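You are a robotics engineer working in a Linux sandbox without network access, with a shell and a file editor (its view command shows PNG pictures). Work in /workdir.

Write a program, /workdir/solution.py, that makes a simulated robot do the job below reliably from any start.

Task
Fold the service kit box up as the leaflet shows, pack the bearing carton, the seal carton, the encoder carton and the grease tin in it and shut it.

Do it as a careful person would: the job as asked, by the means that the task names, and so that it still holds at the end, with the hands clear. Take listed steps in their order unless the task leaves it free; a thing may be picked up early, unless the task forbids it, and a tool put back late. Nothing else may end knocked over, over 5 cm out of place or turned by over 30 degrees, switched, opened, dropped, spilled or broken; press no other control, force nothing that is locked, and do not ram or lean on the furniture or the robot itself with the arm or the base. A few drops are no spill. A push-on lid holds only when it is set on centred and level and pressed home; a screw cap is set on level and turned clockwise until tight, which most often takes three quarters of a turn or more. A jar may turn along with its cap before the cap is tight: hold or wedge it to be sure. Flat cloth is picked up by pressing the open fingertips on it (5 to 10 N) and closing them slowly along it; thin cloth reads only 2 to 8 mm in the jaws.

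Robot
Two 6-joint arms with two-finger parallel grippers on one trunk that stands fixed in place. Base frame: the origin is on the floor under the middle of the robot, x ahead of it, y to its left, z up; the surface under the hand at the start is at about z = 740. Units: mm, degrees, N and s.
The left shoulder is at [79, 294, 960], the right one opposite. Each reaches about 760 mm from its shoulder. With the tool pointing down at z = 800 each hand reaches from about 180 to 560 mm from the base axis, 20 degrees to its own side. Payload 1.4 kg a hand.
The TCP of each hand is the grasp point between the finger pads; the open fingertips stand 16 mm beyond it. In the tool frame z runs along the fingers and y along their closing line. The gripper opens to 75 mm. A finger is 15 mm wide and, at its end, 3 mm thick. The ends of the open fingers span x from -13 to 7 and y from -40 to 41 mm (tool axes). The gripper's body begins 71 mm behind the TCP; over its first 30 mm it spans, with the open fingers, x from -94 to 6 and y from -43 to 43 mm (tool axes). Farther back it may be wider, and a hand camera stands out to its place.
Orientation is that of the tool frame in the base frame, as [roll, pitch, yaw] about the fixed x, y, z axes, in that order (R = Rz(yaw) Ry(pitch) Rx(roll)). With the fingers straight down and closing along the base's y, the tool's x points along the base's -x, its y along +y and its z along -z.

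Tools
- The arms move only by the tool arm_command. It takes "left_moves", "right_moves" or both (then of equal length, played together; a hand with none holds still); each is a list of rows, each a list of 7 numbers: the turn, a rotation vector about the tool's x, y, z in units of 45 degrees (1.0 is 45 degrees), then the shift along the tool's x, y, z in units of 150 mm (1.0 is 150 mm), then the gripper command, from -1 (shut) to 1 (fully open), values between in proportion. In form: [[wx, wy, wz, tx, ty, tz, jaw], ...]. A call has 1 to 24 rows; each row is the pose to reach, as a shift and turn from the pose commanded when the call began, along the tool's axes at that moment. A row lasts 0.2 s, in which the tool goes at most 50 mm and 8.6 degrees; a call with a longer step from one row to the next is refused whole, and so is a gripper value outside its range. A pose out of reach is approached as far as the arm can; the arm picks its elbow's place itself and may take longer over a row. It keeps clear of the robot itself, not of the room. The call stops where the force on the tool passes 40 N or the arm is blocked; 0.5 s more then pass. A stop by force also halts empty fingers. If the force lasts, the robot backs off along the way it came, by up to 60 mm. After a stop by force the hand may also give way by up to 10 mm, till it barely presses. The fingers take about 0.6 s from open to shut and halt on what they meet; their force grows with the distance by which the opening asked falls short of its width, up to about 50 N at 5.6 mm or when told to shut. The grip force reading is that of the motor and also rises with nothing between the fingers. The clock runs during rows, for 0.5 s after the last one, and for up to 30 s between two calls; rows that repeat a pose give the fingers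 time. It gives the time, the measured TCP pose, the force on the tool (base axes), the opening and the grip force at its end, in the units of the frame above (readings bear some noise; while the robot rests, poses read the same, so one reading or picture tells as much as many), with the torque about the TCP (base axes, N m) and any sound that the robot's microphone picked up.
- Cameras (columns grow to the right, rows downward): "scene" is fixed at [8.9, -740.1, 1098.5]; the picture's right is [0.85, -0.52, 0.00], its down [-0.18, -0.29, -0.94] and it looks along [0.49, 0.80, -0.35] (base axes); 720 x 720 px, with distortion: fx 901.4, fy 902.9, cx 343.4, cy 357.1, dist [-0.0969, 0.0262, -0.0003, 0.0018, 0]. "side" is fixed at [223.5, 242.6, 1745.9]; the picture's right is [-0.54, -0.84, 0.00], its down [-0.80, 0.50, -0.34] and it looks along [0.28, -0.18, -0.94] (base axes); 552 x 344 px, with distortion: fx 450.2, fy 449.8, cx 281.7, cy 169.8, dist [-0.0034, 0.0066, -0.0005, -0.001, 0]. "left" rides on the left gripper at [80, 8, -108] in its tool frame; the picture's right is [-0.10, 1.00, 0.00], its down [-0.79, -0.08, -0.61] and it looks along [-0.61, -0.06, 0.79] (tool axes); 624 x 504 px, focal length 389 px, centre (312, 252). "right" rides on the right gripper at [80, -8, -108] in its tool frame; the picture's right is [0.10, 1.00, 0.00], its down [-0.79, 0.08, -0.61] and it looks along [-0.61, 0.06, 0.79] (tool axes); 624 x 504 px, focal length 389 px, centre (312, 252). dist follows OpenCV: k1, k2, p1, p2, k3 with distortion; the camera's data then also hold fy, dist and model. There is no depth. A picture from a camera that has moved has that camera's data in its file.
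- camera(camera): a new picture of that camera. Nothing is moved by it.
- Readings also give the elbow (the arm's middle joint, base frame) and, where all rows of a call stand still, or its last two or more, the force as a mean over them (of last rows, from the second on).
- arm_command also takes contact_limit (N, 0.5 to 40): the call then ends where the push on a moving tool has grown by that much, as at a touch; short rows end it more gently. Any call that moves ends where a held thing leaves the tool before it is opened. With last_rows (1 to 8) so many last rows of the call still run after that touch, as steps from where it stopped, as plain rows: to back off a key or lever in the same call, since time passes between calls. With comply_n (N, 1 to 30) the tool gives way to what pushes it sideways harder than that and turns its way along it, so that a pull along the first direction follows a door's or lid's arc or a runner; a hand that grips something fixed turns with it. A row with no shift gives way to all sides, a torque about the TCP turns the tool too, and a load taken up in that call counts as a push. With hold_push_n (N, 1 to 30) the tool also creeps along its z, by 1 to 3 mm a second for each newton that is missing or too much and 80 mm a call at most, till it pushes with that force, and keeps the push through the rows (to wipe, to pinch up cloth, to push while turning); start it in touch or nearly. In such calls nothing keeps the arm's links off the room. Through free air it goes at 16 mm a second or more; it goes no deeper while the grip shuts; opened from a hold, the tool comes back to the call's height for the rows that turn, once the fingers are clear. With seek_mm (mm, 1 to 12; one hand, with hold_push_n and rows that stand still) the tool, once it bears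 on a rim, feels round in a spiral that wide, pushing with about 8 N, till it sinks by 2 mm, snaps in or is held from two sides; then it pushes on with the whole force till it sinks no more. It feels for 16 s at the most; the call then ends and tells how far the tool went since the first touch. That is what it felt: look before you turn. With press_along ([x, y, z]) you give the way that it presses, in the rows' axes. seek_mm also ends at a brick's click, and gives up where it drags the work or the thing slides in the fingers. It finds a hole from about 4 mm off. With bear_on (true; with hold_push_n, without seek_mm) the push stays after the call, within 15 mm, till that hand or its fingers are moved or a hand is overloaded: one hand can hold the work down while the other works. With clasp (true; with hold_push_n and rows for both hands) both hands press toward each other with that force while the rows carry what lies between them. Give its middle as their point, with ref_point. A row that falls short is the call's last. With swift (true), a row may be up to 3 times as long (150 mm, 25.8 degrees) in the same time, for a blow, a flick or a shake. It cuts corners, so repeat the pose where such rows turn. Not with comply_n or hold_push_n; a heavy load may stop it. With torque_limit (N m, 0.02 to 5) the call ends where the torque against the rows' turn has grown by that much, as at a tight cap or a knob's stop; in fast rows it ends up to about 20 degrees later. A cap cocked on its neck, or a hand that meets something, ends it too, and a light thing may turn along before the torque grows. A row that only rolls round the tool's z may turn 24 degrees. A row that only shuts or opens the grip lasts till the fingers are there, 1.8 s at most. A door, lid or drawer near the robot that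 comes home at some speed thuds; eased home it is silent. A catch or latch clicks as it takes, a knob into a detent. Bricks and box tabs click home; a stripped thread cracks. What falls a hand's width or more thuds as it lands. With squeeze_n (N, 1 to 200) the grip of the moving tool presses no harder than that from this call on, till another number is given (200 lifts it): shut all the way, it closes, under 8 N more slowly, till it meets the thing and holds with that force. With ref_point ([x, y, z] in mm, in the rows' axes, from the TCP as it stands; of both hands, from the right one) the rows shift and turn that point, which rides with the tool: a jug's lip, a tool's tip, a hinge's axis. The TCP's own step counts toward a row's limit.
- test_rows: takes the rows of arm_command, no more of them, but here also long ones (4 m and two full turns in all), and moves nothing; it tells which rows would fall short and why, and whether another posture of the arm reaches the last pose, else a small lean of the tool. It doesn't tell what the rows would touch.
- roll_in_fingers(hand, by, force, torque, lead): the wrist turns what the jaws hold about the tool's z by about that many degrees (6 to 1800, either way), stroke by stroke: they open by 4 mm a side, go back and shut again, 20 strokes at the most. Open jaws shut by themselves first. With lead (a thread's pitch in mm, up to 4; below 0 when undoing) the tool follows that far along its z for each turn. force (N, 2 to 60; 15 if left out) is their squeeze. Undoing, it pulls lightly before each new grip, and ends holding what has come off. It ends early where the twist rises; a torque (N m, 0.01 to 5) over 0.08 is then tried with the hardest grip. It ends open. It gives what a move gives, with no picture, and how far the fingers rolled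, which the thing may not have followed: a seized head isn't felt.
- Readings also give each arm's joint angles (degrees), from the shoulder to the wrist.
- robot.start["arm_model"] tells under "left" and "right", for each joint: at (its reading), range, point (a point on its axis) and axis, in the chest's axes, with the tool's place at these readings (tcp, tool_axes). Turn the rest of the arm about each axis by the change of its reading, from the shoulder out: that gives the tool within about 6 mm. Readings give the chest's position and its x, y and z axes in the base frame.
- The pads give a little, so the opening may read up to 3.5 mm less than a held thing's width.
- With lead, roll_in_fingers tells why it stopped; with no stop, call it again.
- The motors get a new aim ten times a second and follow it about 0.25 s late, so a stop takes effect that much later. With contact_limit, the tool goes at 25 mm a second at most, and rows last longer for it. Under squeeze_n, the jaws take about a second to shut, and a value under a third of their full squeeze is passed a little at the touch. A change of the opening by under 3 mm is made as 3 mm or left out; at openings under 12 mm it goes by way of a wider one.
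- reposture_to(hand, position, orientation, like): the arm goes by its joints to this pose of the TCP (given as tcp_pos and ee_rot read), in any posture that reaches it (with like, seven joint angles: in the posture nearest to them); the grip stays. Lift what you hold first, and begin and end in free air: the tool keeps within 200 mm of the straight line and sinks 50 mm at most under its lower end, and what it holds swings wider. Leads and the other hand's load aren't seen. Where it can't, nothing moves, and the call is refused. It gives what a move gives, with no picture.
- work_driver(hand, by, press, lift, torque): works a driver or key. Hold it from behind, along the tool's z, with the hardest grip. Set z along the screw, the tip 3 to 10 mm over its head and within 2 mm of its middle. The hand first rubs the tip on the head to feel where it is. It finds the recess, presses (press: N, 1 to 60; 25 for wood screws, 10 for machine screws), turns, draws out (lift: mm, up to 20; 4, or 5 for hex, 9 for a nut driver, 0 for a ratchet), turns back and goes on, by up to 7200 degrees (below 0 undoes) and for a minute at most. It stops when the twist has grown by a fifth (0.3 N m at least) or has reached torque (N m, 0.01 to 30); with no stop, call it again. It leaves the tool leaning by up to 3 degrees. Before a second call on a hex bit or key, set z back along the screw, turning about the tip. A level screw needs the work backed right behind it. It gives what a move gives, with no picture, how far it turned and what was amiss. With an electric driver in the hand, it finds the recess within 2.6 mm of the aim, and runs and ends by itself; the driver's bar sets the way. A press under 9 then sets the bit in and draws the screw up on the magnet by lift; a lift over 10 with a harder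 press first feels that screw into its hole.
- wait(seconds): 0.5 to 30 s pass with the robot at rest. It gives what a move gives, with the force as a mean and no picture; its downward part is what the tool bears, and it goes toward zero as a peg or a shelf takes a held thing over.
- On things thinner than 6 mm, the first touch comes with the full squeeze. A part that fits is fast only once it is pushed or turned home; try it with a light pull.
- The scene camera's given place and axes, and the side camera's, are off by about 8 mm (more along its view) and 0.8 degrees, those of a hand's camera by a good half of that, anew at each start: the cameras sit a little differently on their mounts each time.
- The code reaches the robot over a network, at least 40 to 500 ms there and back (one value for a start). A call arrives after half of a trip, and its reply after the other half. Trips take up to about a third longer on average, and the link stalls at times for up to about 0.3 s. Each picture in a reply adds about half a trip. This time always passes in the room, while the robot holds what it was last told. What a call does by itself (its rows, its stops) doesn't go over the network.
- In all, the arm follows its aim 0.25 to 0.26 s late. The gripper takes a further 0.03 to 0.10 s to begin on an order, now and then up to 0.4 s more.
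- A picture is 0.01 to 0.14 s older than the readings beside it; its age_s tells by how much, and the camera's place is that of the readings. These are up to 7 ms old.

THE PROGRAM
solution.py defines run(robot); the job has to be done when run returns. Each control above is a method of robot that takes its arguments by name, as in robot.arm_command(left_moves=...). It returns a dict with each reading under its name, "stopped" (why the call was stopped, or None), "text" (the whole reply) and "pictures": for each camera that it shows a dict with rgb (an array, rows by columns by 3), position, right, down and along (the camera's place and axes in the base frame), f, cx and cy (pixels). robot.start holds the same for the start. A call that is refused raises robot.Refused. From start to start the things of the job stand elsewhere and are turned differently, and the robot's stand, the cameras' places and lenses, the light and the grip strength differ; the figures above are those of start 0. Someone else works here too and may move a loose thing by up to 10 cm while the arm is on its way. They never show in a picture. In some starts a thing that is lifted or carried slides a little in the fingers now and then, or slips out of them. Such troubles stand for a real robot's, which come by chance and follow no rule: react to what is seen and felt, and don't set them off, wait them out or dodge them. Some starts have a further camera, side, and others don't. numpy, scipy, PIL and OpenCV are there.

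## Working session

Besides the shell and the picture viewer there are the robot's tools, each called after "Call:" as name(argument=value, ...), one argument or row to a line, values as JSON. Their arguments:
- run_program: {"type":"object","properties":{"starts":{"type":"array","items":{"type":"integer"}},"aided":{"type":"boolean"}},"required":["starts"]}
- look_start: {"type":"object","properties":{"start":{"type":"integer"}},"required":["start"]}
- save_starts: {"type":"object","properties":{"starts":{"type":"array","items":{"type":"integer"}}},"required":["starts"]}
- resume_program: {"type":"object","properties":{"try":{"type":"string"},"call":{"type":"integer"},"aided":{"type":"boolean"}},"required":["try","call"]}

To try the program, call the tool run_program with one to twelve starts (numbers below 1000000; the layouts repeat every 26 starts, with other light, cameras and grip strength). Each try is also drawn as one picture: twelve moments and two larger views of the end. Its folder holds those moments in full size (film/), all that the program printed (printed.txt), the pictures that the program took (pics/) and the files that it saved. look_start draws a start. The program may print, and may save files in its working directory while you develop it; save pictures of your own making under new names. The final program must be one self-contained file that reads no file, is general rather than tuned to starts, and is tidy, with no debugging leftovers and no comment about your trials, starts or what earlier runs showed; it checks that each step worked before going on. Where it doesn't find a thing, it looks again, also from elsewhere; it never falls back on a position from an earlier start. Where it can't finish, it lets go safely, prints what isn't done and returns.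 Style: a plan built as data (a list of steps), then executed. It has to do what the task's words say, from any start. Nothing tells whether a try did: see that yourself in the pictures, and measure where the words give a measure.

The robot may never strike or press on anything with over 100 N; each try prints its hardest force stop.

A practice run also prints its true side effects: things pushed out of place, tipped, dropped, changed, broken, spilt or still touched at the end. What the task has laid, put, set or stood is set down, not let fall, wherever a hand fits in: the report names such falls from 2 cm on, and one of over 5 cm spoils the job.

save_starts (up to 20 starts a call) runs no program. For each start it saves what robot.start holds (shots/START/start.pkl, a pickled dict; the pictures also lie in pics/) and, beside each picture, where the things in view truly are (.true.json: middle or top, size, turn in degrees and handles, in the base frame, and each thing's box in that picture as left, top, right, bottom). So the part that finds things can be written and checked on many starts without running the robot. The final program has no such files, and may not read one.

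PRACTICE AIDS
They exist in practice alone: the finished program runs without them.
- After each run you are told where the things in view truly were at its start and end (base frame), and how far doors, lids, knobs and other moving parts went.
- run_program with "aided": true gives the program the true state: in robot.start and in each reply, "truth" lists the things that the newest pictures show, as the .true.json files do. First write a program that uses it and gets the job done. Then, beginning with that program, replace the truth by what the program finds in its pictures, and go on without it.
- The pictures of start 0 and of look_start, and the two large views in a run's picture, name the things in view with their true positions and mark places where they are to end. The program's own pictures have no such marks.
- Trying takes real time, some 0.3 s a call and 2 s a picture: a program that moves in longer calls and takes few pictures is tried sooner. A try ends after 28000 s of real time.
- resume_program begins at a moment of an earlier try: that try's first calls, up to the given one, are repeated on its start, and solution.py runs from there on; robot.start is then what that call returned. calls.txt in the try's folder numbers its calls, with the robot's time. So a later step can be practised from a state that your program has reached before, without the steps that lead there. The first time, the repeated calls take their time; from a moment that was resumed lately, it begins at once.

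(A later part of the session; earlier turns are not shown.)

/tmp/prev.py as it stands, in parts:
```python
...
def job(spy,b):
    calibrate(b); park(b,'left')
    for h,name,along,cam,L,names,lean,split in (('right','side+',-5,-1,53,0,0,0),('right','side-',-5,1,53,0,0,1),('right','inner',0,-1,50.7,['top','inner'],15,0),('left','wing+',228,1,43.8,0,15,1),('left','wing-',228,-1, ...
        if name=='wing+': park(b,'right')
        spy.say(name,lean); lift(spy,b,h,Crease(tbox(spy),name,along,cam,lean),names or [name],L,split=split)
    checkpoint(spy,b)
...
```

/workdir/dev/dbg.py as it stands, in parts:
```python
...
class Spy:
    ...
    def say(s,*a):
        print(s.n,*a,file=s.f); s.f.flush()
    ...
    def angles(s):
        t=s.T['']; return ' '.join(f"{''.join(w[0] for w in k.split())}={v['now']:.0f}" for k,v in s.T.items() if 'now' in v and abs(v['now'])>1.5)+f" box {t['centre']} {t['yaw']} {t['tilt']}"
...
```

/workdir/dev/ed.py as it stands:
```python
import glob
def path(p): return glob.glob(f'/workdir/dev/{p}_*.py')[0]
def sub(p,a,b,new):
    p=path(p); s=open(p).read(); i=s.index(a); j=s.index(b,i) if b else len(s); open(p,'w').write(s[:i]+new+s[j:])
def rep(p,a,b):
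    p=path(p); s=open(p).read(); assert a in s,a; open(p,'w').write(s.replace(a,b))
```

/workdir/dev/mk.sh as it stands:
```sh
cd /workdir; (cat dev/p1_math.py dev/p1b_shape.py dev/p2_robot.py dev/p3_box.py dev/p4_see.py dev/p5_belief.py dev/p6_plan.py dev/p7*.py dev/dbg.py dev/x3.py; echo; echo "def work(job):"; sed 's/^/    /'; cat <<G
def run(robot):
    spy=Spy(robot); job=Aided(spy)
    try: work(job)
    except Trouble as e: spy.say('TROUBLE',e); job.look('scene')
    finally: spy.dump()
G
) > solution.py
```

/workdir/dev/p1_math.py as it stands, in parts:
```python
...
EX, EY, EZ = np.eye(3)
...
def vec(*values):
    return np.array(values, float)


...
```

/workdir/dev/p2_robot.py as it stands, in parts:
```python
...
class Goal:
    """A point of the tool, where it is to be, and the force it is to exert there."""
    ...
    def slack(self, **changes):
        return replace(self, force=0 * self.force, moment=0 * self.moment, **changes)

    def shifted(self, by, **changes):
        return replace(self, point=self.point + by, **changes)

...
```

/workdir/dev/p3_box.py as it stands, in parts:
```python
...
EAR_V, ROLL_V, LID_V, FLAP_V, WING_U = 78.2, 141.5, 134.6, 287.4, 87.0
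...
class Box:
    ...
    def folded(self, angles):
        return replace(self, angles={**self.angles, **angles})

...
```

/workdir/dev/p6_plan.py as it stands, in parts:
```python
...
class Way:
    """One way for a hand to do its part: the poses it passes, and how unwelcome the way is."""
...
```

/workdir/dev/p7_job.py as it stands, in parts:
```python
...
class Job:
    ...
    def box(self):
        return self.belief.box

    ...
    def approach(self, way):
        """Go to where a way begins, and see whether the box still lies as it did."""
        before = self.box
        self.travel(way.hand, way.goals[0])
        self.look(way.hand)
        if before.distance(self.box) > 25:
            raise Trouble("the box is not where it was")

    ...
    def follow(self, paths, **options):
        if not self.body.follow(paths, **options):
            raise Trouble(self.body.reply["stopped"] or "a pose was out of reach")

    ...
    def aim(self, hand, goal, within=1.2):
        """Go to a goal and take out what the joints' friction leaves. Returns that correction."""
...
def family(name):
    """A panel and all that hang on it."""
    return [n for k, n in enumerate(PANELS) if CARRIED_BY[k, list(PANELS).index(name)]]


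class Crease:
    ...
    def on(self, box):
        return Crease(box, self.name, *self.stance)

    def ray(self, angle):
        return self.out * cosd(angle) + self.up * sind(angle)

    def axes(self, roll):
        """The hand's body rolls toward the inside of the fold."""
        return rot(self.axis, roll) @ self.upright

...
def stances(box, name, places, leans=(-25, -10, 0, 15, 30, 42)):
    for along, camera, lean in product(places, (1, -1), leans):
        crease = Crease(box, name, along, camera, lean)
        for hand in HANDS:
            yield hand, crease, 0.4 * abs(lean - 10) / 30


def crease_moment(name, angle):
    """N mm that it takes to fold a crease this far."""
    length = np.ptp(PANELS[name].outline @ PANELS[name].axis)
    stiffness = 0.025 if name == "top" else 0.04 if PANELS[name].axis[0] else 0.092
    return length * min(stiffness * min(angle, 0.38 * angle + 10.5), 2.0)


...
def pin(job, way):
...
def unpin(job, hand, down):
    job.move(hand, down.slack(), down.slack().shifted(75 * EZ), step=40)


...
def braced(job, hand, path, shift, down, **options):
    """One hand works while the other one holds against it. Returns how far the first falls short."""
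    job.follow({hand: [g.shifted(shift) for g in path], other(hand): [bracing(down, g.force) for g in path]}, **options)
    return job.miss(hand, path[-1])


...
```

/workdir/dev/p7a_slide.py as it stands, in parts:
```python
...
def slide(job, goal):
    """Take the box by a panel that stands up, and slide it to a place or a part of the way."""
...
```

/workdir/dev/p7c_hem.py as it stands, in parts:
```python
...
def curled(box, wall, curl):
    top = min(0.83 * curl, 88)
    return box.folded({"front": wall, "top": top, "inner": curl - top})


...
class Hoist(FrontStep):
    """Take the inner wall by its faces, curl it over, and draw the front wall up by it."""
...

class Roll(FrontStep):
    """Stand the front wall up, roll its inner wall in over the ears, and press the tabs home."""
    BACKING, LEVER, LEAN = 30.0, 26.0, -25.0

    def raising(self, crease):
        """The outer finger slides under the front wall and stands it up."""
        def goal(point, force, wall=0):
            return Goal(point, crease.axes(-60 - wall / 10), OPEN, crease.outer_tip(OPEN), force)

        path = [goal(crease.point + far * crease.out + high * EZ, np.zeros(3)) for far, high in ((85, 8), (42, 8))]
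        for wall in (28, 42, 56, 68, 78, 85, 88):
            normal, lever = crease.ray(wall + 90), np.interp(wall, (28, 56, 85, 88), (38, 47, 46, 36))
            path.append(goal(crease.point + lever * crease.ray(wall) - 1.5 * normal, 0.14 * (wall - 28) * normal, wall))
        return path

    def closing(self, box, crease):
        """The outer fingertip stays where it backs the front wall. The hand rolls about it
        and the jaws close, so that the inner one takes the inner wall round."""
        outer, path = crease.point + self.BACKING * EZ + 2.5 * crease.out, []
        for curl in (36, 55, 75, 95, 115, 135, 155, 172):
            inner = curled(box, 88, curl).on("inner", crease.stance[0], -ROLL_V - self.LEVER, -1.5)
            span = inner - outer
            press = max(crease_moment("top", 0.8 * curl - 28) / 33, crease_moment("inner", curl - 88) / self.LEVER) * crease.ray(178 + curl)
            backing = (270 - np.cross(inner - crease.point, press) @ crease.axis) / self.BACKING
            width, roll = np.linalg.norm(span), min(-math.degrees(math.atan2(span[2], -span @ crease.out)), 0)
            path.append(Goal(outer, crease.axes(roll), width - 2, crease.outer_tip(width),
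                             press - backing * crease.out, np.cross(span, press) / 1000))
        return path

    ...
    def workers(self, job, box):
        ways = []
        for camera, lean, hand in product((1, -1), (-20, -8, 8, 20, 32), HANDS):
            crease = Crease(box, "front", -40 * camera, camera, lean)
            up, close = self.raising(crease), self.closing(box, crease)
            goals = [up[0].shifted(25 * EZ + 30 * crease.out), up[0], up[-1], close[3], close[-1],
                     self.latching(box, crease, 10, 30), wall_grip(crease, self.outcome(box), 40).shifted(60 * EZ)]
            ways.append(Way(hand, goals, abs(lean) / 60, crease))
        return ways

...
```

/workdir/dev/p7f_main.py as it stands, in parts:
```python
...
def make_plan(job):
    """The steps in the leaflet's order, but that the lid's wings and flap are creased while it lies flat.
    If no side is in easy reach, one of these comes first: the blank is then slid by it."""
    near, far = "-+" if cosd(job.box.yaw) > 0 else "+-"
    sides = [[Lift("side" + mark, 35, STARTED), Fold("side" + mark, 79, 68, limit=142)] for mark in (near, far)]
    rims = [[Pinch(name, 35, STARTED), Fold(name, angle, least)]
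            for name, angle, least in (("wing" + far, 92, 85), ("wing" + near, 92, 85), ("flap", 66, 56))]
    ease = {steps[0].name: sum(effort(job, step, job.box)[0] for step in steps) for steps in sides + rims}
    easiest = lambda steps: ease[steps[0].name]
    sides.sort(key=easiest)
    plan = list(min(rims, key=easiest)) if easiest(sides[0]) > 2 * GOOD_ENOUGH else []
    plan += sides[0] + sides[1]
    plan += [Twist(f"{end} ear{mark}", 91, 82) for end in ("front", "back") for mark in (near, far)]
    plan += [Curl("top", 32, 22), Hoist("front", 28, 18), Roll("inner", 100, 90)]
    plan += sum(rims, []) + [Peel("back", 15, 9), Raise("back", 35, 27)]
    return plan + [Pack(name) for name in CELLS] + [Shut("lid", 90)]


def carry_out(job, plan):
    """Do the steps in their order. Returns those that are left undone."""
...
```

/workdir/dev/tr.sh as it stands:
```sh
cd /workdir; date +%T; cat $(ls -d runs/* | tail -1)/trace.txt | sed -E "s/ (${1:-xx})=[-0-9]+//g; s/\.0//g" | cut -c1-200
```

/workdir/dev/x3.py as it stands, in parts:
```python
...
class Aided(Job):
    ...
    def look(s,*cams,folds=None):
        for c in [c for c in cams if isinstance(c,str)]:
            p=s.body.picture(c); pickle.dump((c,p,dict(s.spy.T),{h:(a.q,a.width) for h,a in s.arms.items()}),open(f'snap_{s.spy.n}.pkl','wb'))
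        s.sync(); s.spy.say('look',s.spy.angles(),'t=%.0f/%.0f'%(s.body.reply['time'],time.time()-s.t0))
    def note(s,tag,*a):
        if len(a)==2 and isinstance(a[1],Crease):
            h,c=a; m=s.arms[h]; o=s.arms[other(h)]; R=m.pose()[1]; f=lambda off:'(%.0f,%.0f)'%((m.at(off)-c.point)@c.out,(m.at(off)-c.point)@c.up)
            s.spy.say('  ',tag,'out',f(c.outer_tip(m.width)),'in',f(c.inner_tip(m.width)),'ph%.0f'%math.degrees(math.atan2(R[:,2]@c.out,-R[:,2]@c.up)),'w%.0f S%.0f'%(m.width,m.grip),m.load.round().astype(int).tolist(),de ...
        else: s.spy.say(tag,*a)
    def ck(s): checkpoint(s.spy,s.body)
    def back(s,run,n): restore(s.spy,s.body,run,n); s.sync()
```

```bash
cd /workdir/dev; python3 - <<'EOF'
from ed import *
rep('p7c','class Roll(FrontStep):','''class Crimp(FrontStep):
    """Press the inner wall flat on the front wall. It springs back to a hook that will catch the ears."""

    @staticmethod
    def path(box, crease):
        def goal(wall, curl, push):
            point = curled(box, wall, curl).on("inner", crease.stance[0], -ROLL_V - 33, -1.5)
            roll = np.interp(curl, (60, 180), (-50, -25))
            return Goal(point, crease.axes(roll), 0, force=push * crease.ray(wall + curl + 90))

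        wall, curl = box.angles["front"], box.angles["top"] + box.angles["inner"]
        shapes = (30, 75, 3), (28, 95, 5), (22, 115, 6), (14, 135, 7), (7, 155, 8), (2, 172, 10), (0, 184, 14)
        return [goal(wall, curl, 0).shifted(25 * crease.out)] + [goal(*shape) for shape in shapes]

    def touched(self):
        return family("front")

    def outcome(self, box):
        return box.folded({"front": 11, "top": 46, "inner": self.angle})

    def workers(self, job, box):
        ways = []
        for hand, crease, cost in stances(box, "front", (-15, 0, 15), (-20, -8, 8, 20, 32)):
            path = self.path(box, crease)
            ways.append(Way(hand, [path[0].shifted(30 * EZ + 15 * crease.out), path[0], path[3], path[-1]], cost, crease))
        return ways

    def act(self, job, worker, helper):
        hand, down = worker.hand, pin(job, helper)
        job.approach(worker)
        before, *path = self.path(job.box, worker.detail.on(job.box))
        shift = job.aim(hand, before)
        for goal in path:
            shift = shift + 0.6 * np.clip(braced(job, hand, [goal], shift, down, step=20), -15, 15)
            job.note("", hand, worker.detail)
        braced(job, hand, path[-1:], shift, down, hold=10)
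        job.note("", hand, worker.detail)
        job.follow({hand: [g.slack() for g in path[:1:-1]] + [before, worker.goals[0]], helper.hand: [down]})
        job.look(hand, folds={"front": (0, 30), "top": (20, 60), "inner": (0, 75)})
        unpin(job, helper.hand, down)


class Roll(FrontStep):''')
sub('p7c','        path = [goal(crease.point + far * crease.out + high','            path.append(goal(crease.point + lever','''        path = [goal(crease.point + far * crease.out + high * EZ, -weight * EZ) for far, high, weight in ((88, 10, 0), (72, 3, 3), (38, 4, 1))]
        for wall in (28, 42, 56, 68, 78, 85, 88):
            normal, lever = crease.ray(wall + 90), np.interp(wall, (28, 78), (36, self.BACKING))
''')
rep('p7c','for curl in (36, 55, 75, 95, 115, 135, 155, 172):','for curl in (80, 100, 118, 136, 154, 172):')
rep('p7c','press = max(crease_moment("top", 0.8 * curl - 28) / 33, crease_moment("inner", curl - 88) / self.LEVER) * crease.ray(178 + curl)','press = np.interp(curl, (90, 172), (0, 10)) * crease.ray(178 + curl)')
rep('p7c','inner = curled(box, 88, curl).on("inner", crease.stance[0], -ROLL_V - self.LEVER, -1.5)','inner = box.folded({"front": 88, "top": curl / 2, "inner": curl / 2}).on("inner", crease.stance[0], -ROLL_V - self.LEVER, -1.5)')
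rep('p7c','up[-1], close[3], close[-1]','up[-1], close[0], close[2], close[-1]')
rep('p7c','BACKING, LEVER, LEAN = 30.0, 26.0','BACKING, LEVER, LEAN = 28.0, 30.0')
rep('p7f','Hoist("front", 28, 18), Roll','Hoist("front", 28, 18), Crimp("inner", 50, 35), Roll')
EOF
cd ..; cat > tmp/body.txt <<'EOF'
job.back('079',302)
plan=make_plan(job)
carry_out(job,plan[[str(s) for s in plan].index('crimp inner'):][:2])
EOF
cat >> dev/x3.py <<'EOF'
def from_step(job,name,count=99):
    global ATTEMPTS, effort
    ATTEMPTS=1; keep=effort; effort=lambda *a:(0,None); plan=make_plan(job); effort=keep
    job.spy.say('LEFT',[str(s) for s in carry_out(job,plan[[str(s) for s in plan].index(name):][:count])])
EOF
cat > tmp/body.txt <<'EOF'
job.back('078',288)
slide(job,replace(job.box,centre=vec(385,-10),yaw=-10)); job.ck()
from_step(job,'crimp inner',2)
EOF
bash dev/mk.sh < tmp/body.txt; python3 -c "import solution"
```

```text
(no output)
```

Call:
resume_program(
  try="078_start17",
  call=288,
  aided=true,
)

```text
start 17: the program ran to its end; ended at 759 s after 33 calls; force stops 0; side effects: none; picture: runs/080_start17/film.png
truly, at the start (base frame, mm): service kit box middle [391.0, -77.0, 741.0], turned 0.0 degrees; bearing carton middle [302.0, -438.0, 748.0], turned 109.0 degrees; service kit box inside top [391.0, -75.0, 743.0], turned 0.0 degrees; seal carton middle [438.0, -441.0, 748.0], turned -105.0 degrees; encoder carton middle [551.0, 367.0, 749.0], turned 67.0 degrees; grease tin middle [265.0, 311.0, 749.0], turned 45.0 degrees; service kit box left back ear middle [273.0, 31.0, 741.0], turned to 0.0 degrees (shut 90.0, open 0.0); service kit box left lid wing middle [284.0, 138.0, 741.0], turned to 0.0 degrees (shut 90.0, open 0.0);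 service kit box back wall middle [391.0, 31.0, 741.0], turned to -0.0 degrees (shut 90.0, open 0.0); service kit box left side middle [272.0, -76.0, 741.0], turned to 0.0 degrees (shut 90.0, open 0.0); service kit box lid middle [391.0, 134.0, 741.0], turned to 0.0 degrees (shut 90.0, open 0.0); service kit box left front ear middle [272.0, -184.0, 741.0], turned to -0.0 degrees (shut 90.0, open 0.0); service kit box front wall middle [390.0, -185.0, 741.0], turned to -0.0 degrees (shut 90.0, open 0.0); service kit box wall top middle [390.0, -215.0, 741.0], turned to -0.0 degrees (shut 90.0, open 0.0); service kit box inner wall middle [390.0, -244.0, 741.0], turned to -0.0 degrees (shut 90.0, open 0.0); service kit box lid flap middle [391.0, 233.0, 741.0], turned to 0.0 degrees (shut 90.0, open 0.0)
truly, at the end (base frame, mm): service kit box middle [390.0, -11.0, 741.0], turned -10.0 degrees; bearing carton middle [302.0, -438.0, 748.0], turned 109.0 degrees; service kit box inside top [391.0, -9.0, 743.0], turned -10.0 degrees; seal carton middle [438.0, -441.0, 748.0], turned -105.0 degrees; encoder carton middle [551.0, 367.0, 749.0], turned 67.0 degrees; grease tin middle [265.0, 311.0, 749.0], turned 45.0 degrees; service kit box inner wall middle [370.0, -130.0, 787.0], turned to 3.1 degrees (shut 90.0, open 0.0); service kit box wall top middle [368.0, -140.0, 759.0], turned to 91.7 degrees (shut 90.0, open 0.0); service kit box right side middle [487.0, -27.0, 767.0], turned to 75.7 degrees (shut 90.0, open 0.0); service kit box right back ear middle [473.0, 59.0, 774.0], turned to 81.5 degrees (shut 90.0, open 0.0); service kit box right front ear middle [445.0, -101.0, 774.0], turned to 88.0 degrees (shut 90.0, open 0.0); service kit box left back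 ear middle [337.0, 78.0, 773.0], turned to 88.9 degrees (shut 90.0, open 0.0); service kit box left side middle [295.0, 6.0, 768.0], turned to 78.6 degrees (shut 90.0, open 0.0); service kit box front wall middle [372.0, -116.0, 749.0], turned to 15.8 degrees (shut 90.0, open 0.0); service kit box left front ear middle [310.0, -77.0, 773.0], turned to 89.0 degrees (shut 90.0, open 0.0); service kit box back wall middle [409.0, 96.0, 742.0], turned to 0.0 degrees (shut 90.0, open 0.0)
truly, parts that move: service kit box left back ear turns from 90 (shut) to 0 (open) degrees: 0 at the start, 0 to 88.9 on the way, 88.9 at the end; service kit box left lid wing turns from 90 (shut) to 0 (open) degrees: 0 at the start, 0 to 0 on the way, 0 at the end; service kit box back wall turns from 90 (shut) to 0 (open) degrees: -0 at the start, -0.2 to 0.1 on the way, 0 at the end; service kit box left side turns from 90 (shut) to 0 (open) degrees: 0 at the start, 0 to 89.6 on the way, 78.6 at the end; service kit box lid turns from 90 (shut) to 0 (open) degrees: 0 at the start, -0.1 to 0 on the way, -0.1 at the end; service kit box left front ear turns from 90 (shut) to 0 (open) degrees: -0 at the start, -0 to 103.3 on the way, 89 at the end; service kit box front wall turns from 90 (shut) to 0 (open) degrees: -0 at the start, -0.1 to 46.2 on the way, 15.8 at the end; service kit box wall top turns from 90 (shut) to 0 (open) degrees: -0 at the start, -0 to 157.8 on the way, 91.7 at the end
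```

```bash
cd /workdir; bash dev/tr.sh 'lbe|rbe' | sed -E 's/ \[[0-9]+, -?[0-9]+, 74.\] -?[0-9]+$//' | cut -c1-150 | head -60
```

```text
06:05:37
288 slide left side- (0, 1, 15) 0.1
291 look ls=80 lfe=89 fw=25 wt=46 iw=3 rfe=88 rs=76 box [479, 34, 741] 14 0 t=718/3
302 look ls=80 lfe=89 fw=24 wt=45 iw=3 rfe=88 rs=76 box [390, -11, 741] -10 0 t=731/10
302 CHECKPOINT 302
302 == crimp inner [('right', (15, 1, 8), 0.1), ('left', (15, -5), 0.4)]
304 look ls=80 lfe=89 fw=24 wt=45 iw=3 rfe=88 rs=76 box [390, -11, 741] -10 0 t=735/13
307 look ls=80 lfe=89 fw=24 wt=45 iw=3 rfe=88 rs=76 box [390, -11, 741] -10 0 t=742/16
311     out (35,65) in (35,65) ph-47 w0 S16 [2, -1, -1] 13mm 4° | [-5, 2, 14] ls=80 lfe=89 fw=39 wt=57 iw=4 rfe=87 rs=76
312     out (28,59) in (28,59) ph-42 w0 S16 [-5, -3, 2] 15mm 5° | [0, 1, 12] ls=80 lfe=89 fw=46 wt=63 iw=4 rfe=87 rs=76
313     out (23,49) in (23,49) ph-39 w0 S16 [-4, -4, 6] 15mm 5° | [-1, 2, 12] ls=80 lfe=89 fw=40 wt=92 iw=8 rfe=87 rs=76
314     out (30,34) in (30,34) ph-33 w0 S16 [-2, -5, 5] 17mm 5° | [-3, 3, 12] ls=80 lfe=90 fw=23 wt=116 iw=8 rfe=90 rs=77
315     out (33,12) in (33,12) ph-26 w0 S16 [-5, -4, 4] 19mm 5° | [-3, 2, 13] ls=80 lfe=89 wt=140 iw=8 rfe=88 rs=77
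316     out (31,6) in (31,6) ph-21 w0 S16 [-3, -4, 9] 22mm 5° | [-3, 2, 12] ls=80 lfe=99 wt=158 iw=9 rfe=98 rs=77
317     out (32,4) in (32,4) ph-19 w0 S16 [-5, -6, 18] 36mm 7° | [-1, -1, 13] ls=80 lfe=102 wt=158 iw=11 rfe=101 rs=77
318     out (31,4) in (31,4) ph-18 w0 S16 [-3, -6, 18] 35mm 6° | [-1, -1, 12] ls=80 lfe=103 wt=157 iw=12 rfe=103 rs=77
320 look ls=79 lfe=89 fw=16 wt=92 iw=3 rfe=88 rs=76 box [390, -11, 741] -10 0 t=757/25
321 LEFT ['crimp inner', 'roll inner']
```

```bash
cd /workdir/dev; wc -l *.py; cat p7c*.py
```

```text
    15 cal1.py
    38 cal2.py
    11 cal3.py
    20 coll.py
    66 core0.py
    39 dbg.py
     6 ed.py
    55 exp0.py
    45 fake.py
    21 kin0.py
     6 lg.py
    36 old_shape.py
   127 p1_math.py
    43 p1b_shape.py
   180 p2_robot.py
   114 p3_box.py
   140 p4_see.py
   139 p5_belief.py
   160 p6_plan.py
   285 p7_job.py
   117 p7a_slide.py
   243 p7b_fold.py
   226 p7c_hem.py
   164 p7d_lid.py
    68 p7e_pack.py
    41 p7f_main.py
    16 sheet.py
    26 util.py
    20 vis.py
    46 x1.py
   124 x2.py
    34 x3.py
  2671 total


# ----------------------------------------------------- the rolled front wall
# Its state is the front wall's angle and the curl: the sum of the two creases of its top.
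# The first of these is the softer one and bends first.

FRONT_PANELS = ("front", "top", "inner", "side+", "side-", "front ear+", "front ear-")


def curled(box, wall, curl):
    top = min(0.83 * curl, 88)
    return box.folded({"front": wall, "top": top, "inner": curl - top})


class FrontStep(Step):
    """The helping hand holds the floor down behind the working one."""

    def helpers(self, job, box):
        spots = [(u, v, np.clip(800 / (HALF_V - v) + 4, 12, 25)) for u, v in product((-45, -15, 15, 45), (-5, 20, 45))]
        return pin_ways(box, spots, 14 * box.axes[:, 1])

    def mismatch(self, worker, helper):
        return (helper.detail[1] / 45) ** 2 + ((helper.detail[0] - worker.detail.stance[0]) / 50) ** 2


class Curl(FrontStep):
    """The outer finger's pad pushes on the inner wall's edge and takes it off the table."""

    @staticmethod
    def path(box, crease):
        def goal(curl):
            point = curled(box, curl / 12, curl).on("inner", crease.stance[0], -192.2, -1.5)
            force = 1.4 * crease_moment("top", 0.83 * curl) / 58 * crease.ray(curl + 90) - 8 * crease.ray(curl) + 2 * EZ * (curl > 0)
            return Goal(point, crease.axes(curl * 0.3 - 6), OPEN, crease.outer_tip(OPEN), force)

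        return [goal(0).slack().shifted(11 * crease.out)] + [goal(curl) for curl in np.linspace(0, 72, 7)]

    def touched(self):
        return family("front")

    def workers(self, job, box):
        ways = []
        for hand, crease, cost in stances(box, "front", (-15, 0, 15), (-20, -8, 8, 20, 32)):
            path = self.path(box, crease)
            ways.append(Way(hand, [path[0].shifted(60 * EZ), *path[:2], path[-1]], cost, crease))
        return ways

    def act(self, job, worker, helper):
        hand, down = worker.hand, pin(job, helper)
        job.approach(worker)
        for _ in range(4):
            if self.done(job):
                break
            crease = worker.detail.on(job.box)
            beside, *path = self.path(job.box, crease)
            shift = job.aim(hand, beside.shifted(6 * EZ)) * LEVEL
            job.move(hand, beside.shifted(shift, force=-4 * EZ), path[0].shifted(shift, force=-4 * EZ - 3 * crease.out), step=8)
            for part in ([replace(path[0], force=path[0].force - 4 * EZ)] + path[:4], path[4:], path[-1:], path[-1:]):
                shift = shift + 0.8 * np.clip(braced(job, hand, part, shift, down, step=25), -20, 20)
                job.note("", hand, crease)
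            job.follow({hand: [path[-1].slack().shifted(15 * crease.out), worker.goals[0].shifted(15 * crease.out + 15 * EZ)],
                        helper.hand: [down]}, step=45)
            job.look(hand, folds={"front": (0, 20), "top": (0, 60)})
        unpin(job, helper.hand, down)


class Hoist(FrontStep):
    """Take the inner wall by its faces, curl it over, and draw the front wall up by it."""

    @staticmethod
    def path(box, crease):
        def goal(wall, curl):
            point = curled(box, wall, curl).on("inner", crease.stance[0], -ROLL_V - 30)
            return Goal(point, crease.axes(np.clip(wall + curl - 90, -58, 10)), 0)

        first = box.angles["front"], box.angles["top"] + box.angles["inner"]
        return [goal(*shape) for shape in (first, (10, 60), (8, 80), (6, 102), (25, 85), (45, 62), (62, 48), (45, 47), (30, 46))]

    def outcome(self, box):
        return curled(box, self.angle, 46)

    def workers(self, job, box):
        ways = []
        for hand, crease, cost in stances(box, "front", (-15, 0, 15), (-20, -8, 8, 20, 32)):
            path = self.path(box, crease)
            goals = [drawn_back(path[0], 60), drawn_back(path[0], 0), path[3], path[6], drawn_back(path[-1], 45)]
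            ways.append(Way(hand, goals, cost, crease))
        return ways

    def act(self, job, worker, helper):
        hand, down = worker.hand, pin(job, helper)
        job.approach(worker)
        path = self.path(job.box, worker.detail.on(job.box))
        shift = job.aim(hand, drawn_back(path[0], 35))
        job.move(hand, drawn_back(path[0], 0).shifted(shift), step=20)
        job.move(hand, path[0].shifted(shift), hold=3, squeeze_n=40)
        for part in (path[1:4], path[3:4], path[4:7], path[6:7]):
            shift = shift + 0.8 * np.clip(braced(job, hand, part, shift, down), -20, 20)
            job.note("", hand, worker.detail)
        job.move(hand, *path[7:], *(drawn_back(path[-1], by) for by in (0, 0, 45)))
        job.look(hand, folds={"front": (0, 50), "top": (20, 60)})
        unpin(job, helper.hand, down)


class Crimp(FrontStep):
    """Press the inner wall flat on the front wall. It springs back to a hook that will catch the ears."""

    @staticmethod
    def path(box, crease):
        def goal(wall, curl, push):
            point = curled(box, wall, curl).on("inner", crease.stance[0], -ROLL_V - 33, -1.5)
            roll = np.interp(curl, (60, 180), (-50, -25))
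            return Goal(point, crease.axes(roll), 0, force=push * crease.ray(wall + curl + 90))

        wall, curl = box.angles["front"], box.angles["top"] + box.angles["inner"]
        shapes = (30, 75, 3), (28, 95, 5), (22, 115, 6), (14, 135, 7), (7, 155, 8), (2, 172, 10), (0, 184, 14)
        return [goal(wall, curl, 0).shifted(25 * crease.out)] + [goal(*shape) for shape in shapes]

    def touched(self):
        return family("front")

    def outcome(self, box):
        return box.folded({"front": 11, "top": 46, "inner": self.angle})

    def workers(self, job, box):
        ways = []
        for hand, crease, cost in stances(box, "front", (-15, 0, 15), (-20, -8, 8, 20, 32)):
            path = self.path(box, crease)
            ways.append(Way(hand, [path[0].shifted(30 * EZ + 15 * crease.out), path[0], path[3], path[-1]], cost, crease))
        return ways

    def act(self, job, worker, helper):
        hand, down = worker.hand, pin(job, helper)
        job.approach(worker)
        before, *path = self.path(job.box, worker.detail.on(job.box))
        shift = job.aim(hand, before)
        for goal in path:
            shift = shift + 0.6 * np.clip(braced(job, hand, [goal], shift, down, step=20), -15, 15)
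            job.note("", hand, worker.detail)
        braced(job, hand, path[-1:], shift, down, hold=10)
        job.note("", hand, worker.detail)
        job.follow({hand: [g.slack() for g in path[:1:-1]] + [before, worker.goals[0]], helper.hand: [down]})
        job.look(hand, folds={"front": (0, 30), "top": (20, 60), "inner": (0, 75)})
        unpin(job, helper.hand, down)


class Roll(FrontStep):
    """Stand the front wall up, roll its inner wall in over the ears, and press the tabs home."""
    BACKING, LEVER, LEAN = 28.0, 30.0, -25.0

    def raising(self, crease):
        """The outer finger slides under the front wall and stands it up."""
        def goal(point, force, wall=0):
            return Goal(point, crease.axes(-60 - wall / 10), OPEN, crease.outer_tip(OPEN), force)

        path = [goal(crease.point + far * crease.out + high * EZ, -weight * EZ) for far, high, weight in ((88, 10, 0), (72, 3, 3), (38, 4, 1))]
        for wall in (28, 42, 56, 68, 78, 85, 88):
            normal, lever = crease.ray(wall + 90), np.interp(wall, (28, 78), (36, self.BACKING))
            path.append(goal(crease.point + lever * crease.ray(wall) - 1.5 * normal, 0.14 * (wall - 28) * normal, wall))
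        return path

    def closing(self, box, crease):
        """The outer fingertip stays where it backs the front wall. The hand rolls about it
        and the jaws close, so that the inner one takes the inner wall round."""
        outer, path = crease.point + self.BACKING * EZ + 2.5 * crease.out, []
        for curl in (80, 100, 118, 136, 154, 172):
            inner = box.folded({"front": 88, "top": curl / 2, "inner": curl / 2}).on("inner", crease.stance[0], -ROLL_V - self.LEVER, -1.5)
            span = inner - outer
            press = np.interp(curl, (90, 172), (0, 10)) * crease.ray(178 + curl)
            backing = (270 - np.cross(inner - crease.point, press) @ crease.axis) / self.BACKING
            width, roll = np.linalg.norm(span), min(-math.degrees(math.atan2(span[2], -span @ crease.out)), 0)
            path.append(Goal(outer, crease.axes(roll), width - 2, crease.outer_tip(width),
                             press - backing * crease.out, np.cross(span, press) / 1000))
        return path

    def latching(self, box, crease, jaw, press=0.0):
        """The hand leans over till its body bears on the wall's top."""
        axes, tips, heel = Crease(box, "front", *crease.stance[:2], self.LEAN).axes(0), vec(-5, 0, TIP), vec(-94, 0, -71)
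        lever = axes @ (heel - tips)
        return Goal(crease.point + (WALL + 3 - lever[2]) * EZ - 3.5 * crease.out, axes, jaw, tips,
                    -press * EZ, np.cross(lever, -press * EZ) / 1000)

    def touched(self):
        return FRONT_PANELS

    def outcome(self, box):
        return box.folded({**dict.fromkeys(FRONT_PANELS, 90), "top": 80, "inner": 100})

    def workers(self, job, box):
        ways = []
        for camera, lean, hand in product((1, -1), (-20, -8, 8, 20, 32), HANDS):
            crease = Crease(box, "front", -40 * camera, camera, lean)
            up, close = self.raising(crease), self.closing(box, crease)
            goals = [up[0].shifted(25 * EZ + 30 * crease.out), up[0], up[-1], close[0], close[2], close[-1],
                     self.latching(box, crease, 10, 30), wall_grip(crease, self.outcome(box), 40).shifted(60 * EZ)]
            ways.append(Way(hand, goals, abs(lean) / 60, crease))
        return ways

    def act(self, job, worker, helper):
        hand, down = worker.hand, pin(job, helper)
        job.approach(worker)
        box, crease = job.box, worker.detail.on(job.box)
        start, *path = self.raising(crease)
        shift = job.aim(hand, start)
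        for goal in path:
            shift = shift + 0.6 * braced(job, hand, [goal], shift, down, step=20)
            job.note("", hand, crease)
        job.ck()
        for goal in self.closing(box, crease):
            shift = shift + 0.5 * braced(job, hand, [goal], shift, down, step=15, hold=1, squeeze_n=45) * LEVEL
            job.note("w%.0f" % goal.jaw, hand, crease)
        job.ck()
        leant = self.latching(box, crease, 14).shifted(shift + 6 * EZ)
        job.follow({hand: [goal.slack(jaw=14).shifted(shift), leant], helper.hand: [down]})
        job.note("leant", hand, crease)
        job.move(hand, replace(leant, jaw=0), hold=5, squeeze_n=9)
        job.body.sounds.clear()
        for press in (10, 20, 26, 30, 34):
            job.move(hand, self.latching(box, crease, 0, press).shifted(shift * LEVEL), hold=2)
            job.note("p%d" % press, hand, crease)
            if job.body.sounds.count("click") > 1:
                break
        free = self.latching(box, crease, 40).shifted(shift)
        job.move(hand, replace(free, jaw=0), free, free, worker.goals[-1])
        unpin(job, helper.hand, down)
        job.look(hand)
```

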